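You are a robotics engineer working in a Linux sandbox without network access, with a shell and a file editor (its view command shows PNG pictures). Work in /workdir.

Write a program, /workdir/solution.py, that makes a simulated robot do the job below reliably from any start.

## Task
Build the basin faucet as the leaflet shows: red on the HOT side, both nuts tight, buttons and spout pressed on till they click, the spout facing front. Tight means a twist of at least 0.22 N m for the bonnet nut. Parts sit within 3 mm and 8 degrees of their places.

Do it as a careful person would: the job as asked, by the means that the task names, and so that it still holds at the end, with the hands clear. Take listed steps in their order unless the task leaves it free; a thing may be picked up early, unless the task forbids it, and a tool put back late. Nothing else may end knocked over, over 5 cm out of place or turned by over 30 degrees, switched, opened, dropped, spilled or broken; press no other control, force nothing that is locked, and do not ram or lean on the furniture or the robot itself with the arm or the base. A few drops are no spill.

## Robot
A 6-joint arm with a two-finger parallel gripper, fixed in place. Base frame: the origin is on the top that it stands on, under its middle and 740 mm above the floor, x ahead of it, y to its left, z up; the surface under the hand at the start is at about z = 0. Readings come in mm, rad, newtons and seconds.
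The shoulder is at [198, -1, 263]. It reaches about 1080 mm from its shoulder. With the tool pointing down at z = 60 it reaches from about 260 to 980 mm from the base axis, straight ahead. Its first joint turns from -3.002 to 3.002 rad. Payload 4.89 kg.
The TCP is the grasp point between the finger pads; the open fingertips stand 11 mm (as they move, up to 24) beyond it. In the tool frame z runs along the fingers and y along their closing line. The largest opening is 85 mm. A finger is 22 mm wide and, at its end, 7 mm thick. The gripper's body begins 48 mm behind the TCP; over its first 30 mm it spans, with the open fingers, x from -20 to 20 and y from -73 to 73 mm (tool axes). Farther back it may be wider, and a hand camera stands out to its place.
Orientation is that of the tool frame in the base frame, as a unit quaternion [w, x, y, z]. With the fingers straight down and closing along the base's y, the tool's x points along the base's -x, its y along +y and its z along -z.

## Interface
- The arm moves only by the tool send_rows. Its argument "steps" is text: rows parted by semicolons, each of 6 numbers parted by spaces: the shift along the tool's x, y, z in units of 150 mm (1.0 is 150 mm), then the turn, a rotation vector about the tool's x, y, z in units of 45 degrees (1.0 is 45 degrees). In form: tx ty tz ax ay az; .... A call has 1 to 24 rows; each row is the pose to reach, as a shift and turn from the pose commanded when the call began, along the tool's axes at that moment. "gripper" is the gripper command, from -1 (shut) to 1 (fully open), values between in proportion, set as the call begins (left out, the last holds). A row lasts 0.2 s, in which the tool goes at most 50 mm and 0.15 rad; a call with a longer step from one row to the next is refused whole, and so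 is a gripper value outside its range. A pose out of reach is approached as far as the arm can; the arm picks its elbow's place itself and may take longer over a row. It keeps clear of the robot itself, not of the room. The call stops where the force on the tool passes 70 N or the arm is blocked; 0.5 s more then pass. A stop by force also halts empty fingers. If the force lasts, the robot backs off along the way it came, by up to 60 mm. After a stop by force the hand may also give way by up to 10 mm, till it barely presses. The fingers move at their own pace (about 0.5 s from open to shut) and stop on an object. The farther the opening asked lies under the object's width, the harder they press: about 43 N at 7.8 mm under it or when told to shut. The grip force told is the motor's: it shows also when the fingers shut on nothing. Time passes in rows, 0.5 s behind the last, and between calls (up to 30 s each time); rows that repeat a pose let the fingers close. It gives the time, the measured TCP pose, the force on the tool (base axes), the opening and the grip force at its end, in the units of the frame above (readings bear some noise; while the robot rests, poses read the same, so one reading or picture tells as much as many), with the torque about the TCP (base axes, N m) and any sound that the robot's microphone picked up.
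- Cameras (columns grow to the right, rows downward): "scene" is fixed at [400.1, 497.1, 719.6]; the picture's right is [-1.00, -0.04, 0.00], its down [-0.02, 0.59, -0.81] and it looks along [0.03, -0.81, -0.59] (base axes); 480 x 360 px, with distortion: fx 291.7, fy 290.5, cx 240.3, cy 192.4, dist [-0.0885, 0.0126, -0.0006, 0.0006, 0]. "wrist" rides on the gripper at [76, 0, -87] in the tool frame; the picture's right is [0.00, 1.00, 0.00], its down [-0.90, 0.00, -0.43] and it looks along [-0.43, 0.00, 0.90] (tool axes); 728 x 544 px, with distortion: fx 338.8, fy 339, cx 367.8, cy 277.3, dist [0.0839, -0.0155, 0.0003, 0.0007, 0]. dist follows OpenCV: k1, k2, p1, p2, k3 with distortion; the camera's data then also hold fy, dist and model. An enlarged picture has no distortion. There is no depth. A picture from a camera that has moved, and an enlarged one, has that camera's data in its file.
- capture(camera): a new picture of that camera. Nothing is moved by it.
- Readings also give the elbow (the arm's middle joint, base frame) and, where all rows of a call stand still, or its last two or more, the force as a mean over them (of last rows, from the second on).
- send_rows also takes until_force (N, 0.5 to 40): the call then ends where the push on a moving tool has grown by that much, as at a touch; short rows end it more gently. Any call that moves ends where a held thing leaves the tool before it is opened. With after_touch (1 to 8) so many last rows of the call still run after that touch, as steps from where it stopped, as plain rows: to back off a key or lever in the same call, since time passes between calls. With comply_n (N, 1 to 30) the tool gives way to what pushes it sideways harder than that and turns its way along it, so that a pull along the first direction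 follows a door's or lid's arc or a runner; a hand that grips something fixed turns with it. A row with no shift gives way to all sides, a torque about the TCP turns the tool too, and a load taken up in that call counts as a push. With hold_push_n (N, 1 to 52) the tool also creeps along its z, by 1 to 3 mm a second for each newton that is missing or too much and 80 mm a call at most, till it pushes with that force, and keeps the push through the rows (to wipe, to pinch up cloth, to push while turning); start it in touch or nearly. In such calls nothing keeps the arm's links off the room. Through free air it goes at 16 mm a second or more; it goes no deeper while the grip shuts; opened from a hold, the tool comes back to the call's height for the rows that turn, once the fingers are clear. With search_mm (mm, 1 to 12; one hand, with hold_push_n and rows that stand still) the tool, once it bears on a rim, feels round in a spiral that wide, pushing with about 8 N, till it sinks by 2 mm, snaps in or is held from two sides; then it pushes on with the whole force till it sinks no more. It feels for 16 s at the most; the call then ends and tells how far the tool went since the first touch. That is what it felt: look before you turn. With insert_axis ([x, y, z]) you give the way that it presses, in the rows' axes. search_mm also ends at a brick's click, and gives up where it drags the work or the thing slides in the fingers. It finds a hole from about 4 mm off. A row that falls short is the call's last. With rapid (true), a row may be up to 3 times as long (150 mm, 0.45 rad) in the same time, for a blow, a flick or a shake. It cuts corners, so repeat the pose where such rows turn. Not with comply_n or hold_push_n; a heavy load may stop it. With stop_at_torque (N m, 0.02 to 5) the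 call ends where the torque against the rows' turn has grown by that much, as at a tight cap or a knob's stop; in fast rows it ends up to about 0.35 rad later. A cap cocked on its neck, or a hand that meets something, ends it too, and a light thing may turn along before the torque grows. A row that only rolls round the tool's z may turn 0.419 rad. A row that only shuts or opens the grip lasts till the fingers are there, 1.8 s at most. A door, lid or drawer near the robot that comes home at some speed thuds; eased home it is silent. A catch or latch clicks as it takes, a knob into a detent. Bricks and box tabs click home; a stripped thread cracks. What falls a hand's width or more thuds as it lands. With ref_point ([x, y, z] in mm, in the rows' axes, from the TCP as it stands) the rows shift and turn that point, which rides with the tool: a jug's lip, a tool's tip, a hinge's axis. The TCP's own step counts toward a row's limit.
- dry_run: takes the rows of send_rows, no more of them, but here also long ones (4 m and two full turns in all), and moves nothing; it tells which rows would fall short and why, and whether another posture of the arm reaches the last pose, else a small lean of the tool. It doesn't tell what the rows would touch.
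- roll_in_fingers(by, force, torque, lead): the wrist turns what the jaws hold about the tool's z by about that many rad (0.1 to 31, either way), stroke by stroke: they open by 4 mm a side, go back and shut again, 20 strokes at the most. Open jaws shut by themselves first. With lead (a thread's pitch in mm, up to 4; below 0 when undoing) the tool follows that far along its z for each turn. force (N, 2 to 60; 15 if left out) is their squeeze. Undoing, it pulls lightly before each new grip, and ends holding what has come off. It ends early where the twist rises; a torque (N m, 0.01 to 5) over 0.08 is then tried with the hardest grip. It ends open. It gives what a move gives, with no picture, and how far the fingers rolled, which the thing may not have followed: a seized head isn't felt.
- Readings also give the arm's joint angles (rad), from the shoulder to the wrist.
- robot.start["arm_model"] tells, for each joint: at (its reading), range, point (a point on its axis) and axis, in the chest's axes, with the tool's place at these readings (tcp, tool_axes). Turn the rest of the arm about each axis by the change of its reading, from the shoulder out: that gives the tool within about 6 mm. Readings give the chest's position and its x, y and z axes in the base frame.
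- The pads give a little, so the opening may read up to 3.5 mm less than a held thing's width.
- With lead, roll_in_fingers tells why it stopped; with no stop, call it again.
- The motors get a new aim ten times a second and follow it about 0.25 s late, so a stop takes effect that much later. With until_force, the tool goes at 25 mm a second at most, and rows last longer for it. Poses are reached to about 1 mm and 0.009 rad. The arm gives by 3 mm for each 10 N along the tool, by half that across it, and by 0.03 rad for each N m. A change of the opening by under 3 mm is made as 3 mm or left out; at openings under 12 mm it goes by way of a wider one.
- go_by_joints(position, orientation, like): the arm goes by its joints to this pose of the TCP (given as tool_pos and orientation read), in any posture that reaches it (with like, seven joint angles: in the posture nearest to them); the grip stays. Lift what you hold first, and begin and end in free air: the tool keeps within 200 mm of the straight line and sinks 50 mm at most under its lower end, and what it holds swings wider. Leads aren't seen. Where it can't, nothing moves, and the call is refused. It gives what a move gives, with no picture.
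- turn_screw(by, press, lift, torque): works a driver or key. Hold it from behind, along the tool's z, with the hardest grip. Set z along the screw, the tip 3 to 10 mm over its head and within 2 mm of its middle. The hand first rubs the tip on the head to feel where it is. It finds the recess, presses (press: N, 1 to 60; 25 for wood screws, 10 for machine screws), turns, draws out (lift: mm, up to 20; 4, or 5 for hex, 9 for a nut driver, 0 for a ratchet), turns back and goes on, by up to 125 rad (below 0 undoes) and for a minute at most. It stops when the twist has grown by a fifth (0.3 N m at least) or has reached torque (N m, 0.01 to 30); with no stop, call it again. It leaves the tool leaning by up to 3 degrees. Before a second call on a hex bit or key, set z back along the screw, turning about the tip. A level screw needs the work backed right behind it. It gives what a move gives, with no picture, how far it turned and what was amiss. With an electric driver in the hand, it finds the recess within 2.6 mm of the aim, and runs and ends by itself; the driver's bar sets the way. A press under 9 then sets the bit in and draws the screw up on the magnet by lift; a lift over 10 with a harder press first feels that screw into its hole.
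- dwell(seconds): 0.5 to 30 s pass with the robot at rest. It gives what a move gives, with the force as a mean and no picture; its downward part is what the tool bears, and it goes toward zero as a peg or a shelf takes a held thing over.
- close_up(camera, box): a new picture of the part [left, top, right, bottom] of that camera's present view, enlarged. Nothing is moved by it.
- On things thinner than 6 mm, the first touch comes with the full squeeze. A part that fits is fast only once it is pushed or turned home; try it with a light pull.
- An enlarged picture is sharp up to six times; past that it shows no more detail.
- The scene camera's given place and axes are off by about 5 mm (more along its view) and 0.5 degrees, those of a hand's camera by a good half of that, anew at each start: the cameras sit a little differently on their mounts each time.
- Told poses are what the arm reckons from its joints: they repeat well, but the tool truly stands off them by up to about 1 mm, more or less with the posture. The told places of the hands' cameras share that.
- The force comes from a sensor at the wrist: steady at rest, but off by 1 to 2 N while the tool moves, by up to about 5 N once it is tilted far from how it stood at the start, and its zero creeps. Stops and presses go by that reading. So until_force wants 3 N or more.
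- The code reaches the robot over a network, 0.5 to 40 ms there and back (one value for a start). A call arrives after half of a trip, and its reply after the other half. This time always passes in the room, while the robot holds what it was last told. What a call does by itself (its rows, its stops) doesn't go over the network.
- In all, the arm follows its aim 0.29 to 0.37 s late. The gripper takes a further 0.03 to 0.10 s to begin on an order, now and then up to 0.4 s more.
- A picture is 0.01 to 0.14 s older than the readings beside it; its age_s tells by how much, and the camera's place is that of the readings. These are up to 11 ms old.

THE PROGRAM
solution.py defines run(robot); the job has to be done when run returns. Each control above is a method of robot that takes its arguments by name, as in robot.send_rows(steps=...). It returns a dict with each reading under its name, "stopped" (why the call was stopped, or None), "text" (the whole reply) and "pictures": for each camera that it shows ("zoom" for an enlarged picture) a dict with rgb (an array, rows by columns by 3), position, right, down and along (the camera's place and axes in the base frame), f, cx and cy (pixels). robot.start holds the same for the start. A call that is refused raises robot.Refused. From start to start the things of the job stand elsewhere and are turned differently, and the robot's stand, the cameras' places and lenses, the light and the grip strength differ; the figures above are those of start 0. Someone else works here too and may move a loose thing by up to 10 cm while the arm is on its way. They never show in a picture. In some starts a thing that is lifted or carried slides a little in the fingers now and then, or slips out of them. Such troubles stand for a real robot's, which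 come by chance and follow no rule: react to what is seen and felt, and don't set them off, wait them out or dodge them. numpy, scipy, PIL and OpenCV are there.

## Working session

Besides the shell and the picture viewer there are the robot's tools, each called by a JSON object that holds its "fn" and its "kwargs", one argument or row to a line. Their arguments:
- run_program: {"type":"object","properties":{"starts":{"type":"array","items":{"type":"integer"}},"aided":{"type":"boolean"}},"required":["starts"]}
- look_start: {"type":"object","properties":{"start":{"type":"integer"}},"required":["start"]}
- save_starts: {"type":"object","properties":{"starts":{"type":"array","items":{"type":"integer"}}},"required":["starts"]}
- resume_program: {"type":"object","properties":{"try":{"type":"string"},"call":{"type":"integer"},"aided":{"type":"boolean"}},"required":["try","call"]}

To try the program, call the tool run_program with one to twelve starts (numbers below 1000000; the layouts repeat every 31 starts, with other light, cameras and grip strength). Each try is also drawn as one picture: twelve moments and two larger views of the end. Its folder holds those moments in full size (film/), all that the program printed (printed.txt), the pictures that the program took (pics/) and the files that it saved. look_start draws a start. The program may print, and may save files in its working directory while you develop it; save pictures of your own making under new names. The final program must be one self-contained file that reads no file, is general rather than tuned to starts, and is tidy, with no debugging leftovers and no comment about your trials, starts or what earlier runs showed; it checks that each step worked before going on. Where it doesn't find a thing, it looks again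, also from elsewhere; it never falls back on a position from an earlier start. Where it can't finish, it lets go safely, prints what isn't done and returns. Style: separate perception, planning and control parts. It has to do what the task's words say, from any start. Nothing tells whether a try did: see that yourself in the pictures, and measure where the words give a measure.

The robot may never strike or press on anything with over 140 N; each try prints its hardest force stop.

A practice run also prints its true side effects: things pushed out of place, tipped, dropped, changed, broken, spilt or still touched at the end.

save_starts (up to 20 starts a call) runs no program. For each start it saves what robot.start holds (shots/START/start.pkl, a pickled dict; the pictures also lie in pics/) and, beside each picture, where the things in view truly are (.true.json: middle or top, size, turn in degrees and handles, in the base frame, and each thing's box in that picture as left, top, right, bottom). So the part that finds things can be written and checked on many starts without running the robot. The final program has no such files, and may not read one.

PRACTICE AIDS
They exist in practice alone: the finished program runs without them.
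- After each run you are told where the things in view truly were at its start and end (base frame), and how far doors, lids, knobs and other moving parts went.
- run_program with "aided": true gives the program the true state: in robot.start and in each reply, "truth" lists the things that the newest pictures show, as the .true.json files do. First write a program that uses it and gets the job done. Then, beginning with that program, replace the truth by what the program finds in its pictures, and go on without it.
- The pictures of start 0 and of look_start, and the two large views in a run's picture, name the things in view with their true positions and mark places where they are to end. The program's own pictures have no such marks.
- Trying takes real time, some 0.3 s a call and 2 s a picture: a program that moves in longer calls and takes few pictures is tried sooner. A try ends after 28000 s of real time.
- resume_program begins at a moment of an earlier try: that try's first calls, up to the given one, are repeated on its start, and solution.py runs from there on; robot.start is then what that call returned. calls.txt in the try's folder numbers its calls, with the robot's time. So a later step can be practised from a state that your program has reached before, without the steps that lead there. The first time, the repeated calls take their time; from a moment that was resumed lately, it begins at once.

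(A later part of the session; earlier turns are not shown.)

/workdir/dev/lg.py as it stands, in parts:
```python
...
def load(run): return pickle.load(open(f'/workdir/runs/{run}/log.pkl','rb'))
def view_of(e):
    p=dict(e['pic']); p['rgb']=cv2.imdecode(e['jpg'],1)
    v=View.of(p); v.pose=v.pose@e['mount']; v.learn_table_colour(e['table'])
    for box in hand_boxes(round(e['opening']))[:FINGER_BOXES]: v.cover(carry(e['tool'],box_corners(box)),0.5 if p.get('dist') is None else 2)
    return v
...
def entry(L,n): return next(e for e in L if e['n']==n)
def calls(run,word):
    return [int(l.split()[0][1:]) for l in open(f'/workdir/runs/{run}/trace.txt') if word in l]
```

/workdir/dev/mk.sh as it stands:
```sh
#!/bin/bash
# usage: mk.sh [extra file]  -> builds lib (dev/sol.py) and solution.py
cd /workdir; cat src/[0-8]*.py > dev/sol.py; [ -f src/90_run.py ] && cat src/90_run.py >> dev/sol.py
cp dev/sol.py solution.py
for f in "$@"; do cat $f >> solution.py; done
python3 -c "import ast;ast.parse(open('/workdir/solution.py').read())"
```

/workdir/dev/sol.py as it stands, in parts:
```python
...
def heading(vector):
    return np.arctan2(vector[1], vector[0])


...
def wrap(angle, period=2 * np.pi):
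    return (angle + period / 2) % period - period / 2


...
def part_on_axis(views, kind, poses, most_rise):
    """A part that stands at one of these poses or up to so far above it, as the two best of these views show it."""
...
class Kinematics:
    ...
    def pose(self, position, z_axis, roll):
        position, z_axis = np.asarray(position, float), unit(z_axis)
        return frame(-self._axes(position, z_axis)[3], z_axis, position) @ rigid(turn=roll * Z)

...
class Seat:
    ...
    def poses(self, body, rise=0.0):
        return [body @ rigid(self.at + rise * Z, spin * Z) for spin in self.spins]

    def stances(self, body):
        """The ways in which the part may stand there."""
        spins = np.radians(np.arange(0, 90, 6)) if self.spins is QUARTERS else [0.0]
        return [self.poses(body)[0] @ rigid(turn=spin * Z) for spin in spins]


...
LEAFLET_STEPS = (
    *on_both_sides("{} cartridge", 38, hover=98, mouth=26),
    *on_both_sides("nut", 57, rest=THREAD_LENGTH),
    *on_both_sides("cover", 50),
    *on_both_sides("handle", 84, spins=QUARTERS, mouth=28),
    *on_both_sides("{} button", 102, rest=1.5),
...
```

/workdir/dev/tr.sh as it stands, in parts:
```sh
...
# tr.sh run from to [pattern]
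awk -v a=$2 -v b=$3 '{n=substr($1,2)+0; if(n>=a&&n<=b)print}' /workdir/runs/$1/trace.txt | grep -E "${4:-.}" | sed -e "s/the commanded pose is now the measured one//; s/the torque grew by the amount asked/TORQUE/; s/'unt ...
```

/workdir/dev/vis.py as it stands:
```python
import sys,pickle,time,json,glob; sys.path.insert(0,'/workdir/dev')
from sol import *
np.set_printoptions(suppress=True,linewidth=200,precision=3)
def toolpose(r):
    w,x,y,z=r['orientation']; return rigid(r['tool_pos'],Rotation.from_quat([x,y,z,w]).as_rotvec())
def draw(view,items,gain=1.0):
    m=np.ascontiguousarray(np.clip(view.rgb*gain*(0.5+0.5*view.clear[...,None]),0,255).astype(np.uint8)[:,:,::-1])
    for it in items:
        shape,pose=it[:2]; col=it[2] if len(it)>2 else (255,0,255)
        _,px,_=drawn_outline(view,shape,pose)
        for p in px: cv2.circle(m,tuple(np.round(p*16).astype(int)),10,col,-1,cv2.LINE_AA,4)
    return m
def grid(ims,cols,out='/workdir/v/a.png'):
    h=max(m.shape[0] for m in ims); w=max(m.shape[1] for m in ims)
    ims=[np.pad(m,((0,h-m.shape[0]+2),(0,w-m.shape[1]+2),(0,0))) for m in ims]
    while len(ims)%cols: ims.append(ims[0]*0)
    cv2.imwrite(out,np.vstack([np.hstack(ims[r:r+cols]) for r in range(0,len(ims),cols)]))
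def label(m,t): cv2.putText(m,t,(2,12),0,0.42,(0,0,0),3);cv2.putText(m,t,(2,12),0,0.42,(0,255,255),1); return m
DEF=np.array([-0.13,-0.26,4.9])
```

```bash
cd /workdir; n=$(grep -n "build_in spout seal" runs/052_start191/trace.txt | cut -d: -f1); tail -n +$n runs/052_start191/trace.txt | cut -c1-260 | sed -e "s/the commanded pose is now the measured one//" | head -75; for d in runs/052_*; do echo -n "$(basename $d): "; grep "pull_tight" $d/trace.txt | sed 's/.*-> //' | awk '{printf "%s ",$1}'; echo; done
```

```text
[384 605s] build_in spout seal -> None (3.5s)
[386 608s]    truth [(' spout', (-132.4, 129.3), 18.0, 3, -11.0)]
[386 608s] part_on_rack  -> spout@[-140.5   86.8   21.7] lean3.0 q0.57 (2.3s)
[386 608s] part_on_rack  -> rod@[-192.3   97.1    3.9] lean0.6 q0.44 
[386 608s] bench spout[-133  129]0.52, rod[-192   98]0.40
[387 608s]    truth [(' spout', (-132.4, 129.3), 18.0, 3, -11.0)]
[387 608s] pinpoint  -> spout@[-140.6   86.7   21.7] lean3.0 q0.63 
[389 615s]    truth [(' spout', (-132.4, 129.3), 18.0, 3, -11.0)]
[391 620s]    truth [(' spout', (-132.4, 129.3), 18.0, 3, -11.0)]
[391 620s] fit_freely  -> spout@[-140.6   87.    22.2] lean2.9 q0.61 (1.9s)
[391 620s] grasps spout@[-140.6   87.    22.2] lean2.9 q0.52 spout -> [Grasp(c0.3 o34 w16 fit1 tilt0 [  3.     0.   118.07]), Grasp(c2.3 o34 w16 fit1 tilt0 [ -3.     0.   118.07])] 
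[394 628s] pinpoint  -> spout@[-140.4   87.3   22.2] lean2.9 q0.66 
[395 629s]    send 2  [-137.5  100.4  225.3] j6 0.93 F [-0.7, -0.4, -1.2] Mz 0.0 w 34.0 g 0.1 
[396 633s]    send 19 {'until_force': 6} [-139.    97.   139.9] j6 0.934 F [-0.2, 0.0, -0.3] Mz 0.0 w 34.0 g 0.2 
[397 634s]    send 1 {'gripper': -1.0} [-138.9   97.   139.9] j6 0.934 F [-0.4, 0.1, -0.3] Mz -0.01 w 16.0 g 36.8 
[398 634s] fit_in_hand  -> spout@[-140.8   87.1   22.2] lean3.3 q0.54 
[398 634s] fit_slipped  -> spout@[-140.7   87.2   22.3] lean2.9 q0.54 (5.5s)
[398 634s] check_load 3.50 -> True (6.0s)
[402 649s]    truth [('t seal', (0.3, -6.1), 50.0, 0, 125.0)]
[402 649s] fit_in_hand  -> spout@[ -0.4  -5.3 144.9] lean0.3 q0.63 
[402 649s] fit_slipped  -> spout@[ -0.4  -5.4 144.7] lean0.4 q0.63 (6.0s)
[402 649s] check_load  -> True (6.7s)
[403 657s]    send 2  [  0.8  -9.5 262.9] j6 -2.443 F [0.0, 0.0, -1.6] Mz 0.01 w 16.0 g 36.7 
[403 657s] bring spout -> Placing(c0.3 o34 seat1 [ 0. -6. 59.]) (6.9s)
[404 661s]    send 24 {'until_force': 5} [  0.9  -9.4 196.7] j6 -2.443 F [0.1, 0.4, -0.3] Mz 0.0 w 16.0 g 36.7 stopped in row 19: touch
[405 662s]    send 7 {'until_force': 7} [  0.9  -9.4 196.7] j6 -2.443 F [-0.1, 0.2, 0.1] Mz 0.0 w 16.0 g 37.4 stopped in row 3: touch
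[406 679s]    send 3 {'hold_push_n': 12, 'search_mm': 2} [ -0.3 -10.8 196.2] j6 -2.416 F [-2.9, -0.2, 7.1] Mz 0.02 w 16.0 g 36.7 the tool went since the first touch: [1.1, 1.5, -0.5]
[407 680s]    send 7 {'until_force': 12} [ -0.6 -10.4 195.8] j6 -2.433 F [-0.4, -0.5, -2.1] Mz -0.01 w 16.0 g 36.4 stopped in row 3: touch
[408 699s]    send 3 {'hold_push_n': 12, 'search_mm': 3} [ -1.8  -8.3 177.6] j6 -2.429 F [-2.6, 3.7, 4.5] Mz -0.03 w 16.0 g 36.7 the tool went since the first touch: [0.6, -2.7, -0.4]
[409 700s]    send 2 {'until_force': 12} [ -2.4  -7.5 177. ] j6 -2.435 F [-2.5, 3.2, 13.6] Mz -0.03 w 16.0 g 37.1 
[410 701s]    send 12 {'until_force': 12} [ -0.9  -8.7 176.2] j6 -2.436 F [-3.9, 5.4, -0.8] Mz 0.03 w 16.0 g 36.5 heard: snap | stopped in row 2: touch
[411 703s]    send 1 {'gripper': -0.2} [ -0.7  -9.2 176. ] j6 -2.438 F [-0.1, 0.3, -1.6] Mz 0.0 w 34.0 g 0.1 
[413 705s]    truth [('t seal', (0.3, -6.1), 50.0, 0, 125.0)]
[413 705s] part_on_axis  -> spout@[ 0.1 -6.  59.5] lean0.1 q0.44 
[415 709s]    truth [(' spout', (3.2, -44.9), 59.0, 0, -175.0)]
[415 709s] part_on_axis  -> spout@[ 0.1 -5.9 60.1] lean0.1 q0.42 
[417 713s]    truth [(' spout', (3.2, -44.9), 59.0, 0, -175.0)]
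[417 713s] part_on_axis  -> spout@[-0.1 -5.7 59.9] lean0.5 q0.43 
[419 719s]    truth [(' spout', (3.2, -44.9), 59.0, 0, -175.0)]
[419 719s] part_on_axis  -> spout@[-0.1 -5.7 59.9] lean0.5 q0.43 
[419 719s] inspect spout -> spout@[-0.1 -5.7 59.9] lean0.5 q0.43 (4.9s)
[419 719s] build_in spout -> None (23.9s)
[421 723s]    truth [('ft rod', (-192.5, 99.4), 4.0, 2, 169.0)]
[421 723s] part_on_rack  -> rod@[-195.3   97.5    4. ] lean2.6 q0.64 
[421 723s] bench rod[-193   99]0.57
[422 723s]    truth [('ft rod', (-192.5, 99.4), 4.0, 2, 169.0)]
[422 723s] pinpoint  -> rod@[-195.    97.9    4. ] lean2.6 q0.63 
[424 727s]    truth [('ft rod', (-192.5, 99.4), 4.0, 2, 169.0)]
[426 732s]    truth [('ft rod', (-192.5, 99.4), 4.0, 2, 169.0)]
[426 732s] fit_freely  -> rod@[-195.3   97.1    4.8] lean2.7 q0.48 
[426 732s] grasps rod@[-195.3   97.1    4.8] lean2.7 q0.57 lift rod -> [Grasp(c3.2 o31 w13 fit1 tilt0 [  0.    -0.   119.63]), Grasp(c3.2 o31 w13 fit1 tilt0 [  0.    -0.   119.63]), Grasp(c3.2 o31 w13 fit1 tilt0 [  0.     0.   119.63])] 
[429 735s]    truth [('ft rod', (-192.5, 99.4), 4.0, 2, 169.0)]
[429 735s] pinpoint  -> rod@[-195.4   97.2    4.8] lean2.7 q0.59 
[430 736s]    send 2  [-188.4  100.6  172.4] j6 0.197 F [0.1, 0.8, -0.6] Mz 0.01 w 31.2 g 0.1 
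[431 739s]    send 11 {'until_force': 6} [-190.4   99.8  124.9] j6 0.199 F [-0.7, -0.2, -0.4] Mz 0.01 w 31.2 g 0.1 
[432 740s]    send 1 {'gripper': -1.0} [-190.5   99.9  125.1] j6 0.199 F [-0.3, -0.1, 0.2] Mz 0.01 w 12.8 g 37.0 
[433 740s]    truth [('ft rod', (-192.5, 99.4), 4.0, 2, 169.0)]
[433 740s] fit_in_hand  -> rod@[-195.6   98.1    4.8] lean2.8 q0.53 
[433 740s] fit_slipped  -> rod@[-203.9  109.8    2.7] lean7.3 q0.61 
[433 740s] check_load 3.50 -> True 
[436 745s]    truth [('t seal', (0.3, -6.1), 50.0, 0, 125.0), ('ft rod', (0.4, 19.2), 144.0, 0, 118.0)]
[436 745s] fit_in_hand  -> rod@[  0.5  19.5 143.8] lean0.4 q0.78 
[436 745s] fit_slipped  -> rod@[  0.6  19.4 144.3] lean0.6 q0.76 
[436 745s] check_load  -> True 
[437 747s]    send 2  [  0.1  19.  265.2] j6 0.661 F [0.0, -1.0, -2.2] Mz 0.01 w 12.8 g 37.2 
[437 747s] bring lift rod -> Placing(c2.8 o31 seat1 [-0. 18. 28.]) 
[438 753s]    send 24 {'until_force': 5} [ -0.1  18.8 171.9] j6 0.663 F [-1.1, 0.0, -0.8] Mz 0.0 w 12.8 g 36.4 
[439 755s]    send 8 {'until_force': 5} [ -0.3  19.1 148.7] j6 0.661 F [-0.3, -0.1, -0.2] Mz 0.01 w 12.8 g 36.6 stopped in row 8: touch
[440 756s]    send 2  [  0.2  18.2 151.7] j6 0.661 F [0.2, -0.4, -2.0] Mz 0.02 w 12.8 g 36.9 
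[441 757s]    send 2  [  4.7  18.1 151.7] j6 0.649 F [3.5, -0.3, -1.8] Mz -0.01 w 12.8 g 37.2 
[442 758s]    send 2  [ -3.4  18.  151.2] j6 0.677 F [-3.7, 0.7, -0.1] Mz -0.03 w 12.8 g 37.1 
[443 759s]    send 2  [ -2.6  18.5 150.8] j6 0.672 F [-3.9, 0.3, -1.2] Mz -0.01 w 12.8 g 36.4 
[444 760s]    send 3 {'until_force': 5} [ -2.6  18.9 148.8] j6 0.672 F [-1.1, 0.0, -0.2] Mz 0.0 w 12.8 g 37.3 stopped in row 3: touch
[445 761s]    send 1 {'gripper': -0.27} [ -2.5  18.9 148.8] j6 0.672 F [-0.4, 0.1, -0.5] Mz 0.0 w 31.2 g 0.1 
[448 765s]    truth [('t seal', (0.3, -6.1), 50.0, 0, 125.0), ('ft rod', (-1.6, 19.0), 28.0, 1, 120.0)]
052_start187: 0.32 0.32 
052_start188: 0.43 0.34 
052_start189: 0.16 0.38 0.32 
052_start190: 0.27 0.37 
052_start191: 0.38 0.31 
052_start192: 0.33 0.33 
052_start193: 0.34 0.32 
052_start194: 0.50 0.36 
052_start195: 0.32 0.37 
052_start196: 0.19 0.33 0.36 
052_start197: 0.43 0.28 
052_start198: 0.38 0.35 
```

```bash
cd /workdir; cat src/40_parts.py
```

```text
# =====================================================================================================================
# Perception: finding the parts
# =====================================================================================================================

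SIGNATURES = {"red": ("red cartridge", "red button"), "blue": ("blue cartridge", "blue button"),
              "white": ("cover", "handle"), "brass": ("nut",), "rubber": ("seal",)}
REVERSIBLE = ("nut", "cover", "handle", "red button", "blue button")
SURE_SCORE, LEAST_SCORE = 0.6, 0.35


@dataclass(eq=False)
class Part:
    kind: str
    pose: np.ndarray
    score: float = 1.0

    @property
    def shape(self):
        return SHAPES[self.kind]

    @property
    def is_lying_chrome(self):
        return self.kind in CORES and self.lean > 0.9

    @property
    def lies_flat(self):
        return self.kind in REVERSIBLE and not 0.3 < self.lean < 2.8

    def both_ways(self):
        """Itself and, if its ends are easily mistaken for each other, itself turned end for end."""
        turned = Part(self.kind, self.pose @ rigid(self.shape.top * Z) @ UPSIDE_DOWN)
        return [self, turned] if self.kind in REVERSIBLE else [self]

    @property
    def look(self):
        """The shape that pictures show of it."""
        return CORES[self.kind] if self.is_lying_chrome else self.shape

    @property
    def middle(self):
        return carry(self.pose, self.shape.middle)

    @property
    def hull(self):
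        return carry(self.pose, self.shape.hull)

    @property
    def lean(self):
        return angle_between(self.pose[:3, 2], Z)


@cache
def resting_poses(kind, upright):
    """The poses in which a part can rest at the origin of a level surface: standing, or else in any other way."""
    turns = np.radians(np.arange(0, 90, 10)) if kind == "handle" else [0.0]
    if upright:
        return [rigid(turn=angle * Z) for angle in turns]
    poses = []
    for lean in np.radians(TOPPLED_LEANS[kind]):
        pose = rigid(turn=lean * X)
        pose = shifted(pose, -carry(pose, SHAPES[kind].skin[0])[:, 2].min() * Z)
        poses += [rigid(turn=angle * Z) @ pose for angle in (ANY_SPIN if lean < 3 and kind not in RACKED else turns)]
    return poses


def spots_of(view, material):
    """Pixels in the middle of small patches of a material."""
    patch = cv2.GaussianBlur(view.materials[material] * (1 - view.materials["table"]) * view.clear, (0, 0), 1.0)
    mask = cv2.morphologyEx((patch > 0.35).astype(np.uint8), cv2.MORPH_CLOSE, np.ones((5, 5), np.uint8))
    count, labels, stats, middles = cv2.connectedComponentsWithStats(mask)
    spots = []
    for label in range(1, count):
        scale = view.scale_at(view.on_level(middles[label], 10)[0])
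        length = stats[label, 2:4].max() / scale
        if stats[label, cv2.CC_STAT_AREA] > max(12, 30 * scale ** 2) and length < 140:
            pixels = np.argwhere(labels == label)[:, ::-1].astype(np.float32)
            pieces = int(np.ceil(length / 70))
            spots += list(cv2.kmeans(pixels, pieces, None, (cv2.TERM_CRITERIA_MAX_ITER, 10, 0), 1,
                                     cv2.KMEANS_PP_CENTERS)[2])
    return spots


def best_part(view, pixel, kinds, floor):
    """The part on a surface of this height that explains the picture best round this pixel."""
    point = view.on_level(pixel, floor + 15)[0]
    window = view.window(point, 78, np.clip(1.4 * view.scale_at(point), 1.2, 2.0))
    found = []
    for upright in (True, False):
        for kind in kinds:
            shape, rough = SHAPES[kind], []
            for pose in resting_poses(kind, upright):
                middle = carry(pose, shape.middle)
                start = shifted(pose, view.on_level(pixel, floor + middle[2])[0] - middle)
                rough.append(slide(window, shape, start, 16, floor == 0))
            for _, pose in sorted(rough, key=lambda fit: -fit[0])[:2]:
                pose = refine([window], shape, pose, (2, 2, 0.01, 1e-4, 1e-4, 0.1), 2.5)[1]
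                score = slide(window, shape, pose, 0.5, floor == 0)[0]
                found.append(Part(kind, pose, score if upright else 0.9 * score))
        if any(part.score > SURE_SCORE for part in found):
            break
    return max(found, key=by_score)


def by_score(part):
    return part.score


def distinct(parts):
    """Drops the parts that would lie inside a likelier one."""
    kept = []
    for part in sorted(parts, key=by_score, reverse=True):
        if all(np.linalg.norm((part.middle - other.middle)[:2]) > 17 for other in kept):
            kept.append(part)
    return kept


def parts_in(view, kinds, inside, floor=0.0):
    """The parts of these kinds that a view shows on a level surface, at places which pass this test."""
    found = []
    for material, signed in SIGNATURES.items():
        wanted = [kind for kind in signed if kind in kinds]
        for pixel in spots_of(view, material) if wanted else ():
            if inside(view.on_level(pixel, floor + 10)[0]) and not any(covers(view, part, pixel) for part in found):
                found.append(best_part(view, pixel, wanted, floor))
    return distinct([part for part in found if part.score > LEAST_SCORE])


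def streak(kind, pose, eye):
    """Points within the bright core of a lying spout or rod as seen from the eye, and points just off the part."""
    radii = SPINES[kind][:, 3:]
    points = carry(pose, SPINES[kind][:, :3]) + 0.35 * radii * Z
    along = unit(np.gradient(points, axis=0))
    aside = unit(np.cross(along, eye - points))
    ends = [points[[0, -1]] + beyond * along[[0, -1]] * [[-1], [1]] for beyond in (5, 6, 7)]
    return (np.vstack([points + share * radii * aside for share in (-0.45, 0.45)]),
            np.vstack([points + side * (radii + 1.5) * aside for side in (-1, 1)] + ends))


def lying_chrome(view, kind, middle, radius, floor=0):
    """The likeliest place of the spout or the rod, lying about level at this height round a place."""
    overhead, height, found = Overhead([view], middle, radius, 1.5), floor + 10, []
    allowed = (overhead.layer("white", height) > 0.7) & ~overhead.near("white", height, 14, 0.7)
    for pose in resting_poses(kind, False):
        pose = shifted(pose, -carry(pose, (0, 0, 108)) * [1, 1, 0])
        inside, outside = (points * [1, 1, 0] + height * Z for points in streak(kind, pose, 1e4 * Z))
        pattern = (("white", inside), ("-white", outside))
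        for score, place in overhead.find(pattern, np.radians(np.arange(0, 360, 2.5)), allowed):
            found.append(Part(kind, shifted(place @ pose, floor * Z), score ** 2))
    return max(found, key=by_score, default=None)


def trace_core(views, part, spreads):
    """A lying spout or rod, shifted and turned by about these spreads to where it runs along its bright core."""
    windows, pivot = [view.window(part.middle, part.shape.radius + 30, 1.5) for view in views], rigid(part.middle)

    def moved(change):
        return pivot @ rigid(*(change * spreads).reshape(2, 3)) @ inverse(pivot) @ part.pose

    def agreement(change, brights):
        shares = []
        for window, bright in zip(windows, brights):
            inside, outside = (sample(bright, window.project(points[None])).mean()
                               for points in streak(part.kind, moved(change), window.eye))
            shares.append(inside * (1 - outside))
        return np.mean(shares)

    change = np.zeros(6)
    for blur in (7, 3, 1):
        brights = [cv2.GaussianBlur(0.4 + (window.materials["white"] - 0.4) * window.clear, (0, 0), blur)
                   for window in windows]
        change = minimize(lambda trial: 0.003 * trial @ trial - agreement(trial, brights), change, method="Nelder-Mead",
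                          options={"initial_simplex": change + 0.1 * blur * np.vstack([np.zeros(6), np.eye(6)]),
                                   "xatol": 0.02, "fatol": 1e-3}).x
    return Part(part.kind, moved(change), float(agreement(change, brights)))


def covers(view, part, pixel):
    hull = cv2.convexHull(view.project(carry(part.pose, part.shape.skin[0][::5])).astype(np.float32))
    return part.score > 0.45 and cv2.pointPolygonTest(hull, tuple(map(float, pixel)), True) > -2


def has_gone(view, part):
    """Whether the view shows bare table where the part was."""
    points = carry(part.pose, part.look.face(carry(inverse(part.pose), view.eye))[0])
    points = points[view.shows(points)]
    return len(points) > 60 and sample(view.materials["table"], view.project(points[None])).mean() > 0.75


def part_on_rack(views, kind, rack):
    """The spout or the rod at its place on the rack, turned and leaning as the views show it."""
    shape, pose = SHAPES[kind], rack @ rigid(RACKED[kind])
    views = [view for view in views if view.shows(carry(pose, shape.hull)).mean() > 0.3]
    if kind == "spout":
        windows = [view.window(carry(pose, 90 * Z), 130, 1.2) for view in views]
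        pose = max((pose @ rigid(turn=angle * Z) @ rigid(turn=0.04 * Y) for angle in np.radians(np.arange(0, 360, 6))),
                   key=lambda pose: sum(slide(window, shape, pose, 3)[0] for window in windows))
    score = 0.0
    for reach in (5, 2) if views else ():
        score, pose = refine(views, shape, pose, (2, 2, 0.3, 0.05, 0.05, 0.1 if kind == "spout" else 1e-4), reach, pose)
    return Part(kind, pose, score)


def spin_spread(part):
    """How freely a fit may turn a part about the vertical; a round one that stands shows no such turn."""
    return 0.1 if part.kind in ("handle", "spout") or 0.5 < part.lean < 2.6 else 1e-4


def pinpoint(view, part):
    """The part as a close view shows it, shifted on its level from where it is expected."""
    if part.is_lying_chrome:
        return trace_core([view], part, np.array([4, 4, 0, 0, 0, 0.04]))
    rough = slide(view.window(part.middle, part.shape.radius + 12, 2.5), part.shape, part.pose, 5)[1]
    score, pose = refine([view], part.shape, rough, (2, 2, 0.01, 1e-4, 1e-4, spin_spread(part) / 3))
    return Part(part.kind, pose, score)


def fit_freely(views, part):
    """The part as close views from several sides show it, however it leans. If it was taken to stand straight, a
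    lean has to fit clearly better."""
    if part.is_lying_chrome:
        level_fit, free_fit = (trace_core(views, part, np.array([8, 8, 10 * free, 0.2 * free, 0.2 * free, 0.1]))
                               for free in (0, 1))
        return free_fit if free_fit.score > level_fit.score + 0.04 else level_fit
    fits = []
    for lean, reaches in product((0.08, 1e-4) if part.lean < 0.01 else (0.08,), ((2,), (5, 2), (9, 5, 2))):
        pose = part.pose
        for reach in reaches:
            score, pose = refine(views, part.shape, pose, (3, 3, 2, lean, lean, spin_spread(part)), reach)
        fits.append((score - lean, Part(part.kind, pose, score)))
    return max(fits, key=lambda fit: fit[0])[1]


def fit_propped(views, part):
    """The part as close views from several sides show it, if it may be propped up in any way near its place."""
    shape, options = part.shape, []
    windows = [view.window(part.middle, shape.radius + 30, 1.2) for view in views]
    for lean, spin in product(np.radians(np.arange(15, 166, 25)), ANY_SPIN):
        pose = rigid(part.middle, spin * Z) @ rigid(turn=lean * Y) @ rigid(-shape.middle)
        scores, poses = zip(*(slide(window, shape, pose, 25) for window in windows))
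        rays = unit([carry(slid, shape.middle) - view.eye for slid, view in zip(poses, views)])
        across = np.eye(3) - rays[:, :, None] * rays[:, None]
        middle = np.linalg.solve(across.sum(0), sum(matrix @ view.eye for matrix, view in zip(across, views)))
        options.append(Part(part.kind, shifted(pose, middle - part.middle), sum(scores)))
    fits = [fit_freely(views, option) for option in sorted(options, key=by_score)[-3:]]
    return max((fit for fit in fits if -3 < fit.hull[:, 2].min() < 90), key=by_score, default=part)


def fit_in_hand(view, part, tool):
    """A held part as a close view shows it, if it has only settled between the pads."""
    shape = part.look
    spreads = (1.5, 0.7, 0.05, 0.003, 0.02 if shape.radius > 33 else 0.004, spin_spread(part) / 10)
    fits = [refine([view], shape, shifted(part.pose, aside * tool[:3, 0]), spreads, 1.2, tool @ rigid(15 * Z))
            for aside in (0, -1.5, 1.5)]
    score, pose = max(fits, key=lambda fit: fit[0])
    window = view.window(part.middle, shape.radius + 10, 2.5)
    return Part(part.kind, pose, np.sqrt(score * slide(window, shape, pose, 1)[0]))


def fit_slipped(view, part, tool):
    """A held part as a close view shows it, if it may have slid down or, less likely, swung between the pads."""
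    pads, shape = tool @ rigid(15 * Z), part.look
    window = view.window(part.middle, shape.radius + 35, 2.5)

    def rated(score, pose):
        return Part(part.kind, pose, score * (1 - 0.6 * angle_between(pose[:3, 2], part.pose[:3, 2])))

    swings = np.linspace(-0.48, 0.48, 9) * (0.4 if part.kind in RACKED else 1)
    swung = [pads @ rigid(turn=swing * Y) @ inverse(pads) @ part.pose for swing in swings]
    rough = [rated(*slide(window, shape, shifted(pose, -sink * Z), 3))
             for pose in swung for sink in np.arange(-3, min(shape.radius, SAG + 3), 3)]
    fits = []
    for guess in sorted(rough, key=by_score)[-5:]:
        score, pose = refine([view], shape, guess.pose, (1.0, 0.7, 1.5, 0.005, 0.06, spin_spread(part) / 10), 1.5, pads)
        fits.append(rated(np.sqrt(score * slide(window, shape, pose, 1)[0]), pose))
    return max(fits, key=by_score)


def way_up(view, part):
    """A part that lies flat, as a close view shows it. It is upside down unless it clearly looks more like standing;
    a handle is so if its upper face shows the countersink of its bore."""
    standing, overturned = (pinpoint(view, way) for way in sorted(part.both_ways(), key=lambda way: way.lean))
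    if part.kind != "handle":
        return standing if standing.score > overturned.score + 0.12 else overturned
    rings = [[carry(overturned.pose, radius * level(angle)) for angle in np.arange(0, 6.2, 0.2)]
             for radius in (5.1, 7.5)]
    inner, outer = np.log(sample(view.smooth, view.project(rings)).sum(2) + 1)
    return overturned if np.median(np.abs(inner - outer)) > 0.055 else standing


def part_on_axis(views, kind, poses, most_rise):
    """A part that stands at one of these poses or up to so far above it, as the two best of these views show it."""
    shape = SHAPES[kind]
    middle = carry(poses[0], shape.middle + most_rise / 2 * Z)
    windows = [view.window(middle, shape.radius + most_rise / 2 + 6, 3.0) for view in views]
    poses = [shifted(pose, rise * Z) for pose in poses for rise in np.arange(0, most_rise + 1, 2)]
    likelihoods = np.array([[slide(window, shape, pose, 1)[0] for window in windows] for pose in poses])
    best = np.sort(likelihoods)[:, -2:].mean(1).argmax()
    chosen, pose = np.argsort(likelihoods[best])[-2:], poses[best]
    lean = 0.03 if kind == "spout" else 0.005
    spreads = (0.5, 0.5, 2, lean, lean, spin_spread(Part(kind, pose)))
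    score, pose = refine([views[index] for index in chosen], shape, pose, spreads, 1.5, pose)
    return Part(kind, pose, np.sqrt(likelihoods[best, chosen].mean() * score))


def rod_in_guide(views, pose, most_rise):
    """The rod that leans in its guide at this pose or up to so far above it, going by where its knob is seen."""
    middle, aside, votes = carry(pose, KNOB.middle), np.arange(-10, 10.1, 0.5), []
    places = (middle + lattice(aside, aside, np.arange(-1, most_rise, 0.5))).reshape(len(aside), -1, 3)
    for view in views:
        window = view.window(middle, 48, 3.0)
        scores = likeness(window, KNOB, pose, 100, False).astype(np.float32)
        votes.append(sample(scores, window.project(places) - window.project(middle) + 100).ravel())
    votes = np.sort(votes, 0)[-max(2, len(views) - 1):].mean(0)
    knob = places.reshape(-1, 3)[votes.argmax()]
    axis = unit(knob - carry(pose, 14 * Z))
    return Part("rod", frame(X, axis, knob - KNOB.middle[2] * axis), float(votes.max()))
```

```bash
cd /workdir; cat dev/x_resume.py; cat dev/lg.py; sed -n 1,140p src/55_planning.py
```

```text
def _run(robot):
    """RUN, N (a picture call of that run), STEPS"""
    e=next(e for e in _pk.load(open(f'/workdir/runs/{RUN}/log.pkl','rb')) if e['n']==N)
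    now={k:v for k,v in robot.start.items() if k not in('pictures','arm_model')}
    robot.start=_pk.load(open(f"/workdir/shots/{RUN.split('start')[1]}/start.pkl",'rb'))
    w=Worker(robot); arm=w.arm
    r=robot.dwell(seconds=0.5); arm.note(r); arm.aim=arm.pose; arm.adopt_offset(e['tool'][:3,3]-arm.pose[:3,3]); _p('offset',arm.offset)
    w.camera.mount=e['mount']; w.camera.table_colour=e['table']
    b=e['bench']; B=w.bench=Bench(b['body']); B.rack=b['rack']; B.leaflet=b['leaflet']
    B.loose=[Part(*p) for p in b['loose']]; B.fitted=[Part(*p) for p in b['fitted']]
    try:
        for i in STEPS: (w.build_in if i>=0 else w.make_fast)(LEAFLET_STEPS[abs(i)])
    except Setback as e: print('FAILED',e)
    w.let_go()
from vis import *
def load(run): return pickle.load(open(f'/workdir/runs/{run}/log.pkl','rb'))
def view_of(e):
    p=dict(e['pic']); p['rgb']=cv2.imdecode(e['jpg'],1)
    v=View.of(p); v.pose=v.pose@e['mount']; v.learn_table_colour(e['table'])
    for box in hand_boxes(round(e['opening']))[:FINGER_BOXES]: v.cover(carry(e['tool'],box_corners(box)),0.5 if p.get('dist') is None else 2)
    return v
def bench_of(e):
    b=e['bench']; B=Bench(b['body']); B.rack=b['rack']; B.leaflet=b['leaflet']
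    B.loose=[Part(*p) for p in b['loose']]; B.fitted=[Part(*p) for p in b['fitted']]; return B
def entry(L,n): return next(e for e in L if e['n']==n)
def calls(run,word):
    return [int(l.split()[0][1:]) for l in open(f'/workdir/runs/{run}/trace.txt') if word in l]
# =====================================================================================================================
# Planning: keeping clear of things
# =====================================================================================================================

FINGER_ROOM, HAND_ROOM, LINK_ROOM, LINK_RADIUS = 8.0, 20.0, 40.0, 62.0
SAG = 22.0  # room for a load that slides down in the fingers
CARRY_HEIGHT = 60.0  # above the low parts, wherever they may have been moved to
TOO_CROWDED = 50.0


class Space:
    """Tells how near the hand, its load and the arm's last links come to the obstacles and the table."""

    def __init__(self, points, kinematics):
        self.points, self.kinematics = points, kinematics
        self.tree, self.nearby = KDTree(points), {}

    def points_near(self, point):
        cell = tuple((point / 40).round() * 40)
        if cell not in self.nearby:
            self.nearby[cell] = self.points[np.linalg.norm(self.points - cell, axis=1) < 230]
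        return self.nearby[cell]

    def room(self, tool, opening, load=None):
        """For each piece, its distance from the nearest thing as a share of the distance that it should keep."""
        boxes = hand_boxes(opening)
        wanted = np.where(np.arange(len(boxes)) < FINGER_BOXES, FINGER_ROOM, HAND_ROOM)
        if load is not None:
            hull = np.vstack([load.hull, load.hull - SAG * tool[2, :3]])
            boxes, wanted = np.concatenate([boxes, [[hull.min(0), hull.max(0)]]]), np.r_[wanted, FINGER_ROOM]
        x, y, z = carry(inverse(tool), self.points_near(carry(tool, -30 * Z))).T.copy()
        apart = []
        for (low, high), far in zip(boxes, 1.5 * wanted):
            near = np.flatnonzero((z > low[2] - far) & (z < high[2] + far) & (y > low[1] - far) & (y < high[1] + far))
            local = np.array([x[near], y[near], z[near]])
            outside = np.maximum(low[:, None] - local, local - high[:, None])
            distances = np.linalg.norm(np.maximum(outside, 0), axis=0) + np.minimum(outside.max(0), 0)
            apart.append(distances.min(initial=far))
        lowest = tool[2, 3] + (boxes * tool[2, :3]).min(1).sum(1)
        corners = self.kinematics.links(tool)[0]
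        along = np.linspace(corners[1:-1], corners[2:], 6).reshape(-1, 3)
        arm = min(self.tree.query(along, distance_upper_bound=130)[0].min(), along[:, 2].min()) - LINK_RADIUS
        return np.r_[np.minimum(apart, lowest) / wanted, arm / LINK_ROOM]

    def crowding(self, tools, opening):
        """A cost that is nil in the open and TOO_CROWDED or more where the hand touches or the arm can't reach."""
        if not all(self.kinematics.reaches(tool) for tool in tools):
            return np.inf
        room = np.min([self.room(tool, opening) for tool in tools], 0)
        return float((np.clip(1 - room, 0, None) ** 2).sum() + TOO_CROWDED * (room.min() < 0.1))

    def hidden(self, part, eye):
        """The share of a part that other things hide from the eye."""
        points = part.hull[::max(1, len(part.hull) // 40)]
        off_sight = np.linalg.norm(np.cross(self.points - eye, unit(part.middle - eye)), axis=1)
        others = self.points[off_sight < part.shape.radius + 5]
        along = (others - eye) @ unit(points - eye).T
        aside = ((others - eye) ** 2).sum(1)[:, None] - along ** 2
        before = (along > 0) & (along < np.linalg.norm(points - eye, axis=1) - 8)
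        return float(((aside < 3.5 ** 2) & before).any(0).mean())

    def route(self, start, end, opening, load=None):
        """Poses from start to end: up, across at the lowest height that keeps well clear, and down."""
        kinematics, options = self.kinematics, []
        if gap(start, end) < 12 and np.linalg.norm(turn_of(inverse(start) @ end)) < 0.12:
            return paced([start, end], 35, 0.12)
        for height in max(start[2, 3], end[2, 3]) + np.arange(0, 351, 25):
            first, last = (kinematics.within_reach(shifted(pose, (height - pose[2, 3]) * Z)) for pose in (start, end))
            across = [first] + kinematics.sweep(first, last, 20, 0.15)
            room = min(self.room(tool, opening, load).min() for tool in across)
            options.append((room - height / 1e3, [start] + across + [end]))
            if room > 1.2:
                break
        start, *across, end = max(options, key=lambda option: option[0])[1]
        if load is not None:
            across = self.kept_low(across, opening, load)
        legs = [start, across[0]], across, [across[-1], end]
        return [pose for leg in legs for pose in paced(leg, 40 if load is None else 30, 0.13)]

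    def kept_low(self, tools, opening, load):
        """A level way, lowered wherever that is clear, so that the load isn't carried higher than it has to be."""
        def deepest(tool):
            def clear(dip):
                lowered = shifted(tool, -dip * Z)
                return self.kinematics.reaches(lowered) and self.room(lowered, opening, load).min() > 1.2

            most = carry(tool, load.hull)[:, 2].min() - CARRY_HEIGHT
            return max(takewhile(clear, np.linspace(0, max(most, 0), 8)), default=0)

        dips, places = [*map(deepest, tools[:-1]), 0], [tool[:2, 3] for tool in tools]
        return [shifted(tool, -dip * Z) for tool, dip in zip(tools, (dips + 1.5 * cdist(places, places)).min(1))]


# =====================================================================================================================
# Planning: where the parts belong and how they are taken and set down
# =====================================================================================================================

TILTS = np.radians([0, 12, 24, 36, 45, 54, 72, 90, 108, 126, 135, 144, 162, 180])
FITTING_TILTS = TILTS[:3]
TILT_COST = 8.0
DRAG = 32.0  # how far the fingertips draw a hemmed-in part
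EASY_REACH = 900.0
STEEP = 0.55  # the least downward share of the tool's axis
# The leans in which parts are set down, the best first. A handle that is let go of on its edge tips onto its foot.
RESTING_LEANS = {"spout": (np.pi / 2, 0), "rod": (np.pi / 2, 0), "handle": (0, 1.15, 1.33, np.pi)}


@dataclass(frozen=True)
class Seat:
    """A part's place in the body's frame and how it gets there."""
    name: str
    kind: str
    at: tuple
    spins: tuple = ANY_SPIN  # the turns that it may have there
    hover: float = 145.0  # the height that it is lowered from
    mouth: float = 5.0  # how far above its rest it catches when it misses the way in
    rest: float = 0.0  # how far above its place the fingers let go of it

    def poses(self, body, rise=0.0):
        return [body @ rigid(self.at + rise * Z, spin * Z) for spin in self.spins]

    def stances(self, body):
        """The ways in which the part may stand there."""
        spins = np.radians(np.arange(0, 90, 6)) if self.spins is QUARTERS else [0.0]
        return [self.poses(body)[0] @ rigid(turn=spin * Z) for spin in spins]


def on_both_sides(kind, height, **details):
    sides = (("HOT", kind.format("red"), BOSS_X["red"]), ("COLD", kind.format("blue"), BOSS_X["blue"]))
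    return [Seat(f"{name} on the {side} side", name, (x, 0, height), **details) for side, name, x in sides]


LEAFLET_STEPS = (
    *on_both_sides("{} cartridge", 38, hover=98, mouth=26),
    *on_both_sides("nut", 57, rest=THREAD_LENGTH),
    *on_both_sides("cover", 50),
    *on_both_sides("handle", 84, spins=QUARTERS, mouth=28),
    *on_both_sides("{} button", 102, rest=1.5),
    Seat("spout seal", "seal", (*SPIGOT_AT, 50), rest=17),
    Seat("spout", "spout", (*SPIGOT_AT, 59), spins=(-np.pi / 2,), mouth=19),
```

{"fn": "save_starts", "kwargs": {
  "starts": [191]
}}

```text
shots/191: start.pkl, pics/000_scene.true.json, pics/000_wrist.true.json
```

```bash
cd /workdir; sed -n 140,391p src/55_planning.py; grep -n "spout\|SPINES" src/10_shapes.py
```

```text
    Seat("spout", "spout", (*SPIGOT_AT, 59), spins=(-np.pi / 2,), mouth=19),
    Seat("lift rod", "rod", (*GUIDE_AT, 28), mouth=27),
)


@dataclass(frozen=True)
class Band:
    """Where the pads can take a part: the spot between them, the width there, and how far the tips reach past it."""
    spot: tuple
    width: float
    depth: float
    spins: tuple = ANY_SPIN
    drawback: float = 0.0
    most_tilt: float = np.pi / 2  # from the part's axis, either way up


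CARTRIDGE_BANDS = (Band((0, 0, 38), 17, 7), Band((0, 0, 62), 8, 9, drawback=3), Band((0, 0, 15), 18, 6, drawback=3))
BANDS = {
    "red cartridge": CARTRIDGE_BANDS,
    "blue cartridge": CARTRIDGE_BANDS,
    "nut": (Band((0, 0, 7), 36, 5),),
    "cover": (Band((0, 0, 13), 45, 9),),
    "handle": (Band((0, 0, 9.5), 37, 6.5, tuple(np.add(QUARTERS, np.pi / 4)), most_tilt=0.25),
               Band((0, 0, 9.5), 57, 6.5, QUARTERS, 3)),
    "red button": (Band((0, 0, 7), 18, 4),),
    "blue button": (Band((0, 0, 7), 18, 4),),
    "seal": (Band((0, 0, 5), 25, 2.8),),
    "spout": (Band((3, 0, 100), 16, 6.5, (0.0,)), Band((3, 0, 100), 16, 6.5, (np.pi,), 2),
              *(Band((0, 0, z), 16, 6, drawback=4) for z in (54, 66, 80))),
    "rod": (Band((0, 0, 109), 13, 14), *(Band((0, 0, z), 4, 5, drawback=4) for z in (80, 55))),
}


@dataclass
class Grasp:
    """A part as it sits in the tool's frame, its width there, whether it can be fitted from this grasp, the opening
    with which the hand comes for it, and the opening that the fingers closed to."""
    load: Part
    width: float
    cost: float
    can_fit: bool
    opening: float = MOST_OPENING
    closed_to: float = 0.0

    def tool_for(self, pose):
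        return pose @ inverse(self.load.pose)


@dataclass
class Placing:
    """Where a held part is to go, and the opening that lets go of it there."""
    pose: np.ndarray
    cost: float
    opening: float
    on_seat: bool = True


def width_between_pads(load, tip):
    x, y, z = load.hull.T
    return 2 * np.abs(y[(np.abs(x) < 11) & (np.abs(y) < 40) & (z < tip) & (z > tip - 37)]).max(initial=0)


def grasps_of(part, tilt):
    """The grasps that lean so far from the part's axis, with level fingertips that stay above the ground."""
    ground = part.hull[:, 2].min()
    for band in (band for band in BANDS[part.kind] if min(tilt, np.pi - tilt) <= band.most_tilt):
        tip = fingertip(band.width)
        for spin, lean, aside in product(band.spins, {tilt, -tilt}, (0, 6, -6) if tilt else (0,)):
            pose = rigid(band.spot, spin * Z) @ rigid(turn=lean * Y) @ UPSIDE_DOWN
            rise_x, rise_y, rise_z, height = (part.pose @ pose)[2]
            if rise_z < -STEEP and abs(rise_y) < 0.2:
                spare = height - ground - 1.8 + aside * rise_x - 11 * abs(rise_x) - (band.width / 2 + 7) * abs(rise_y)
                depth = min(band.depth, spare / -rise_z)
                load = Part(part.kind, inverse(pose @ rigid((aside, 0, depth - tip))))
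                if depth > 1 and abs(width_between_pads(load, tip) - band.width) < 2.5:
                    cost = band.drawback + TILT_COST * tilt + 2 * (1 - depth / band.depth) + abs(aside) / 12
                    can_fit = part.kind in RACKED or tilt in FITTING_TILTS and not band.drawback
                    yield Grasp(load, band.width, cost, can_fit)


def leaning_hands(reach, half_width=0.0, tilts=FITTING_TILTS):
    """The tool's poses, straight down and leaning, each with its cost. At the origin is a point so far along the tool,
    and in a leaning hand so far towards its lower side."""
    return [(2 * TILT_COST * tilt, rigid(turn=lean * Y) @ UPSIDE_DOWN @ rigid((np.sign(lean) * half_width, 0, -reach)))
            for tilt in tilts for lean in {tilt, -tilt}]


def standoff(tool, part):
    """The tool drawn back along its axis till the fingertips are well clear of the part and of any overhang."""
    room = 25 + 1.3 * depth_under_plate(part)
    return tool @ rigid((0, 0, min(0.0, carry(inverse(tool), part.hull)[:, 2].min() - fingertip(10) - room)))


class Planner:
    """Chooses grasps and places among the things on the bench."""

    def __init__(self, bench, kinematics, tool, without=None):
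        self.bench, self.kinematics, self.roll = bench, kinematics, kinematics.roll(tool)
        self.space = Space(bench.obstacles(without), kinematics)

    def awkwardness(self, tool, opening):
        return self.space.crowding([tool], opening) + 0.1 * abs(self.kinematics.roll(tool) - self.roll)

    def access(self, tool, part, width):
        """The cost of bringing the open hand round a part or away from it, and the best opening for that."""
        outer = standoff(tool, part)
        way = [blend(tool, outer, share) for share in (0, 0.33, 0.67, 1)]
        own, options = Space(part.hull, self.kinematics), []
        for margin in (9, 6, 4, 2.5):
            opening = width + 2 * margin
            if all(own.room(pose, opening).min() > 0.1 for pose in way):
                options.append((self.space.crowding(way, opening) + 2 * (1 - margin / 9) ** 2, opening))
        cost, opening = min(options, default=(np.inf, 0))
        if cost < TOO_CROWDED:
            lift = self.above(outer) + ([] if depth_under_plate(part) else self.above(tool))
            cost += self.space.crowding(lift, opening)
        return cost, opening

    def above(self, tool):
        return [self.kinematics.within_reach(shifted(tool, height * Z)) for height in (30, 60, 100, 150)]

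    def best_of(self, grasp, targets):
        tools = [(grasp.tool_for(target), target) for target in targets]
        options = [(self.awkwardness(tool, grasp.width), tool, target) for tool, target in tools if tool[2, 2] < -STEEP]
        placings = []
        for cost, tool, target in sorted(options, key=lambda option: option[0])[:6]:
            if cost < TOO_CROWDED:
                more, opening = self.access(tool, Part(grasp.load.kind, target), grasp.width)
                placings.append(Placing(target, cost + more, opening))
        return min((placing for placing in placings if placing.cost < TOO_CROWDED), key=by_cost, default=None)

    def free_spot(self, near):
        """An open place on the table, if possible near by, which the hand reaches with ease."""
        spots = carry(self.bench.body, lattice(np.arange(-400, 401, 40), np.arange(-240, 161, 40), [0]))
        free = np.minimum(cdist(spots[:, :2], self.space.points[::3, :2]).min(1), 130)
        out = np.linalg.norm((spots - self.kinematics.shoulder)[:, :2], axis=1)
        spare = np.array([min(self.kinematics.spare(self.kinematics.pose(spot + 60 * Z, -Z, 0))) for spot in spots])
        unhandy = np.maximum(np.abs(out - 540) - 110, 0) + 2 * np.maximum(110 - spare, 0)
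        return spots[np.argmax(4 * free - np.linalg.norm(spots - near, axis=1) - 5 * unhandy)]

    def on_table(self, grasp, near):
        """Where a held part can be set down to be taken anew, as nearly upright as the grasp allows. It isn't laid
        with its top towards the robot, since the hand couldn't come for it from there."""
        spot, load = self.free_spot(near), grasp.load
        outward = unit((spot - self.kinematics.shoulder) * [1, 1, 0])
        tips = carry(inverse(load.pose), np.vstack([box_corners(box) for box in hand_boxes(grasp.width)[:2]]))
        closing = unit(load.pose[1, :3] * [1, 1, 0])
        for lean in RESTING_LEANS.get(load.kind, (0, np.pi / 2, np.pi)):
            targets = []
            for way in {lean, -lean}:
                pose = rigid(turn=way * closing)
                lift = max(-carry(pose, load.shape.hull)[:, 2].min(), 1.8 - carry(pose, tips)[:, 2].min())
                targets += [rigid(spot + lift * Z, spin * Z) @ pose for spin in ANY_SPIN]
            placing = self.best_of(grasp, [target for target in targets if target[:3, 2] @ outward > -0.2])
            if placing is not None:
                return replace(placing, cost=placing.cost + 10 + 10 * lean, on_seat=False)
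        return None

    def placing(self, grasp, seat, near):
        """Where a held part goes next: onto its seat if the grasp allows, else onto the table."""
        on_seat = self.best_of(grasp, seat.poses(self.bench.body, seat.rest)) if grasp.can_fit else None
        return on_seat or self.on_table(grasp, near)

    def viewpoints(self, part, clearance):
        """Poses from which the hand camera sees a part from different sides, with the tool so high over its top."""
        point, height = part.middle, part.hull[:, 2].max() + clearance - part.middle[2]
        options = []
        for roll in (self.roll, *np.arange(-2.8, 2.81, 0.4)):
            tool = self.kinematics.within_reach(self.kinematics.pose(point + height * Z, -Z, roll))
            eye = carry(tool, CAMERA_AT)
            aslant = angle_between(point - eye, carry(tool, 70 * Z) - eye)
            unclear = self.space.hidden(part, eye) + max(0, aslant - 0.4)
            options.append((self.awkwardness(tool, 60) + 5 * unclear, tool))
        chosen = []
        for cost, tool in sorted(options, key=lambda option: option[0]):
            new_side = all(angle_between(tool[:3, 0], other[:3, 0]) > 0.9 for other in chosen)
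            if not chosen or cost < TOO_CROWDED and new_side:
                chosen.append(tool)
        return chosen

    def fingertips_at(self, point, opening, tilts=FITTING_TILTS):
        """The poses from which the lowest part of the fingertips can push down on a point, the handiest first."""
        tools = [(cost, rigid(point, spin * Z) @ hand)
                 for cost, hand in leaning_hands(fingertip(opening), 10.5, tilts) for spin in ANY_SPIN]
        options = [(cost + self.awkwardness(tool, opening), tool) for cost, tool in tools
                   if self.kinematics.reaches(shifted(tool, -15 * Z))]
        if not options:
            raise Setback("the place is out of reach")
        return [tool for _, tool in sorted(options, key=lambda option: option[0])]

    def drag(self, part):
        """A pose with the shut fingertips on top of a part, and a level way from there that leads into the open."""
        points, hull, shoulder = self.space.points, part.hull, self.kinematics.shoulder
        others = KDTree(points[points[:, 2] < 200, :2])

        def freedom(way):
            too_far = max(0.0, np.linalg.norm((part.middle + DRAG * way - shoulder)[:2]) - EASY_REACH)
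            return sum(others.query((hull + reach * way)[:, :2])[0].min() for reach in (5, 15, 30, 45)) - too_far

        top = hull[hull[:, 2] > hull[:, 2].max() - 1].mean(0)
        tools = self.fingertips_at(top, 0, TILTS[:6])[:30]
        for way, tool in product(sorted(map(level, ANY_SPIN), key=freedom, reverse=True)[:8], tools):
            stroke = [shifted(tool, reach * way) for reach in np.linspace(-3, DRAG - 3, 3)]
            if (self.space.crowding(stroke, 0) < TOO_CROWDED
                    and all(self.space.crowding(self.above(end), 0) < TOO_CROWDED for end in stroke[::2])):
                return stroke[0], way
        raise Setback(f"there is no room to get at the {part.kind}")

    def ways_to_take(self, part, tilt):
        options = [replace(grasp, cost=grasp.cost + self.awkwardness(grasp.tool_for(part.pose), grasp.width + 8))
                   for grasp in grasps_of(part, tilt)]
        usable = []
        for grasp in sorted((grasp for grasp in options if grasp.cost < 2 * TOO_CROWDED), key=by_cost)[:10]:
            tool = grasp.tool_for(part.pose)
            cost, opening = self.access(tool, part, grasp.width)
            cost += 3 * self.space.hidden(part, carry(standoff(tool, part), CAMERA_AT))
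            if cost < TOO_CROWDED:
                usable.append(replace(grasp, cost=grasp.cost + cost, opening=opening))
        return sorted(usable, key=by_cost)

    def grasps(self, part, seat):
        """The grasps by which a part can be brought to its seat, or else to the table; the best first."""
        plans = []
        for tilt in TILTS:
            if any(plan.cost < TILT_COST * tilt + 5 for plan in plans):
                break
            for grasp in self.ways_to_take(part, tilt)[:3]:
                placing = self.placing(grasp, seat, part.middle)
                if placing is not None:
                    plans.append(replace(grasp, cost=grasp.cost + placing.cost))
        return sorted(plans, key=by_cost)

    def stroke(self, point, reach, opening):
        """The pose from which the hand can swing farthest and most freely clockwise round the vertical through a
        point that lies so far along it, and the angle of that swing."""
        angles, options = np.linspace(0, 2 * np.pi, 63, endpoint=False), []
        for cost, hand in leaning_hands(reach):
            tools = [rigid(point, -angle * Z) @ hand for angle in angles]
            crowding = [self.space.crowding([shifted(tool, -THREAD_LENGTH * Z)], opening) for tool in tools]
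            costs = cost + np.tile(crowding, 2)
            options += [(costs[first:first + steps + 1].max() - 4 * angles[steps], tools[first], angles[steps])
                        for steps in range(5, 26) for first in range(len(angles))]
        cost, tool, angle = min(options, key=lambda option: option[0])
        if cost > TOO_CROWDED / 2:
            raise Setback("there is no room to swing the hand")
        return tool, angle


def by_cost(option):
    return option.cost


210:def spout_shape(girth=1.0, material="chrome"):
234:RACKED = {"spout": (78.75, 0, RACK_TOP), "rod": (26.25, 0, 4)}
252:    "spout": spout_shape(),
256:CORES = {"spout": spout_shape(0.7, "white"),
259:SPINES = {"spout": np.array([(0, 0, z, 12.5 if z < 25 else 8) for z in (2, 4, 8, 14, 22, *range(36, 100, 10))]
265:                 "rod": (87.5,), "spout": (91.5, -91.5)}
```

```bash
cd /workdir; dev/mk.sh dev/dbg.py; cat > dev/t36.py <<'E'
from lg import *
import glob,os,re
seat=LEAFLET_STEPS[11]
for d in sorted(glob.glob('/workdir/runs/05[012]_*')):
    run=os.path.basename(d); L=load(run)
    ns=calls(run,'part_on_axis  -> spout')
    es=[entry(L,n) for n in ns]; body=es[0]['bench']['body']; vs=[view_of(e) for e in es]
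    tr=[t for e in L if e['n']>=ns[0] and e['truth'] for t in e['truth'] if t['name']=='swan spout']
    true=wrap(np.radians(tr[-1]['yaw'])-heading(body[:3,0])) if tr else np.nan
    out=[]
    for k in range(1,len(vs)+1):
        p=part_on_axis(vs[:k],'spout',seat.stances(body),8)
        out.append(f"{np.degrees(wrap(heading(p.pose[:3,0])-heading(seat.poses(body)[0][:3,0]))):.1f}/{p.score:.2f}")
    print(run,f"true {np.degrees(true):.1f}",out)
E
cd dev; python3 t36.py
```

```text
050_start152 true 1.1 ['0.7/0.53']
050_start165 true 0.9 ['0.4/0.50']
050_start167 true -0.2 ['-0.3/0.63']
050_start168 true 1.1 ['0.9/0.52']
050_start169 true -0.1 ['0.1/0.60']
050_start174 true 1.3 ['1.5/0.55']
051_start175 true -0.1 ['0.3/0.60']
051_start176 true 0.1 ['-0.3/0.57']
051_start177 true 0.1 ['0.0/0.62']
051_start178 true 0.2 ['0.1/0.59']
051_start179 true -0.8 ['-0.4/0.57']
051_start180 true -0.2 ['-0.4/0.62']
051_start181 true 0.0 ['0.1/0.60']
051_start182 true 0.0 ['-0.1/0.57']
051_start183 true 0.2 ['0.4/0.62']
051_start184 true -0.0 ['0.1/0.63']
051_start185 true -0.0 ['0.2/0.58']
051_start186 true 0.3 ['0.0/0.60']
052_start187 true 0.2 ['-0.1/0.63']
052_start188 true -0.0 ['-0.1/0.62']
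052_start189 true -0.1 ['-0.3/0.57']
052_start190 true 0.0 ['0.0/0.51']
052_start191 true 4.9 ['1.0/0.44', '-0.7/0.42', '0.0/0.43', '0.0/0.43']
052_start192 true 0.2 ['0.1/0.66']
052_start193 true 0.0 ['0.0/0.62']
052_start194 true -0.1 ['0.3/0.62']
052_start195 true 0.1 ['-0.4/0.47']
052_start196 true -0.0 ['-0.2/0.62']
052_start197 true -0.9 ['-0.5/0.51']
052_start198 true -0.1 ['-0.5/0.63']
```

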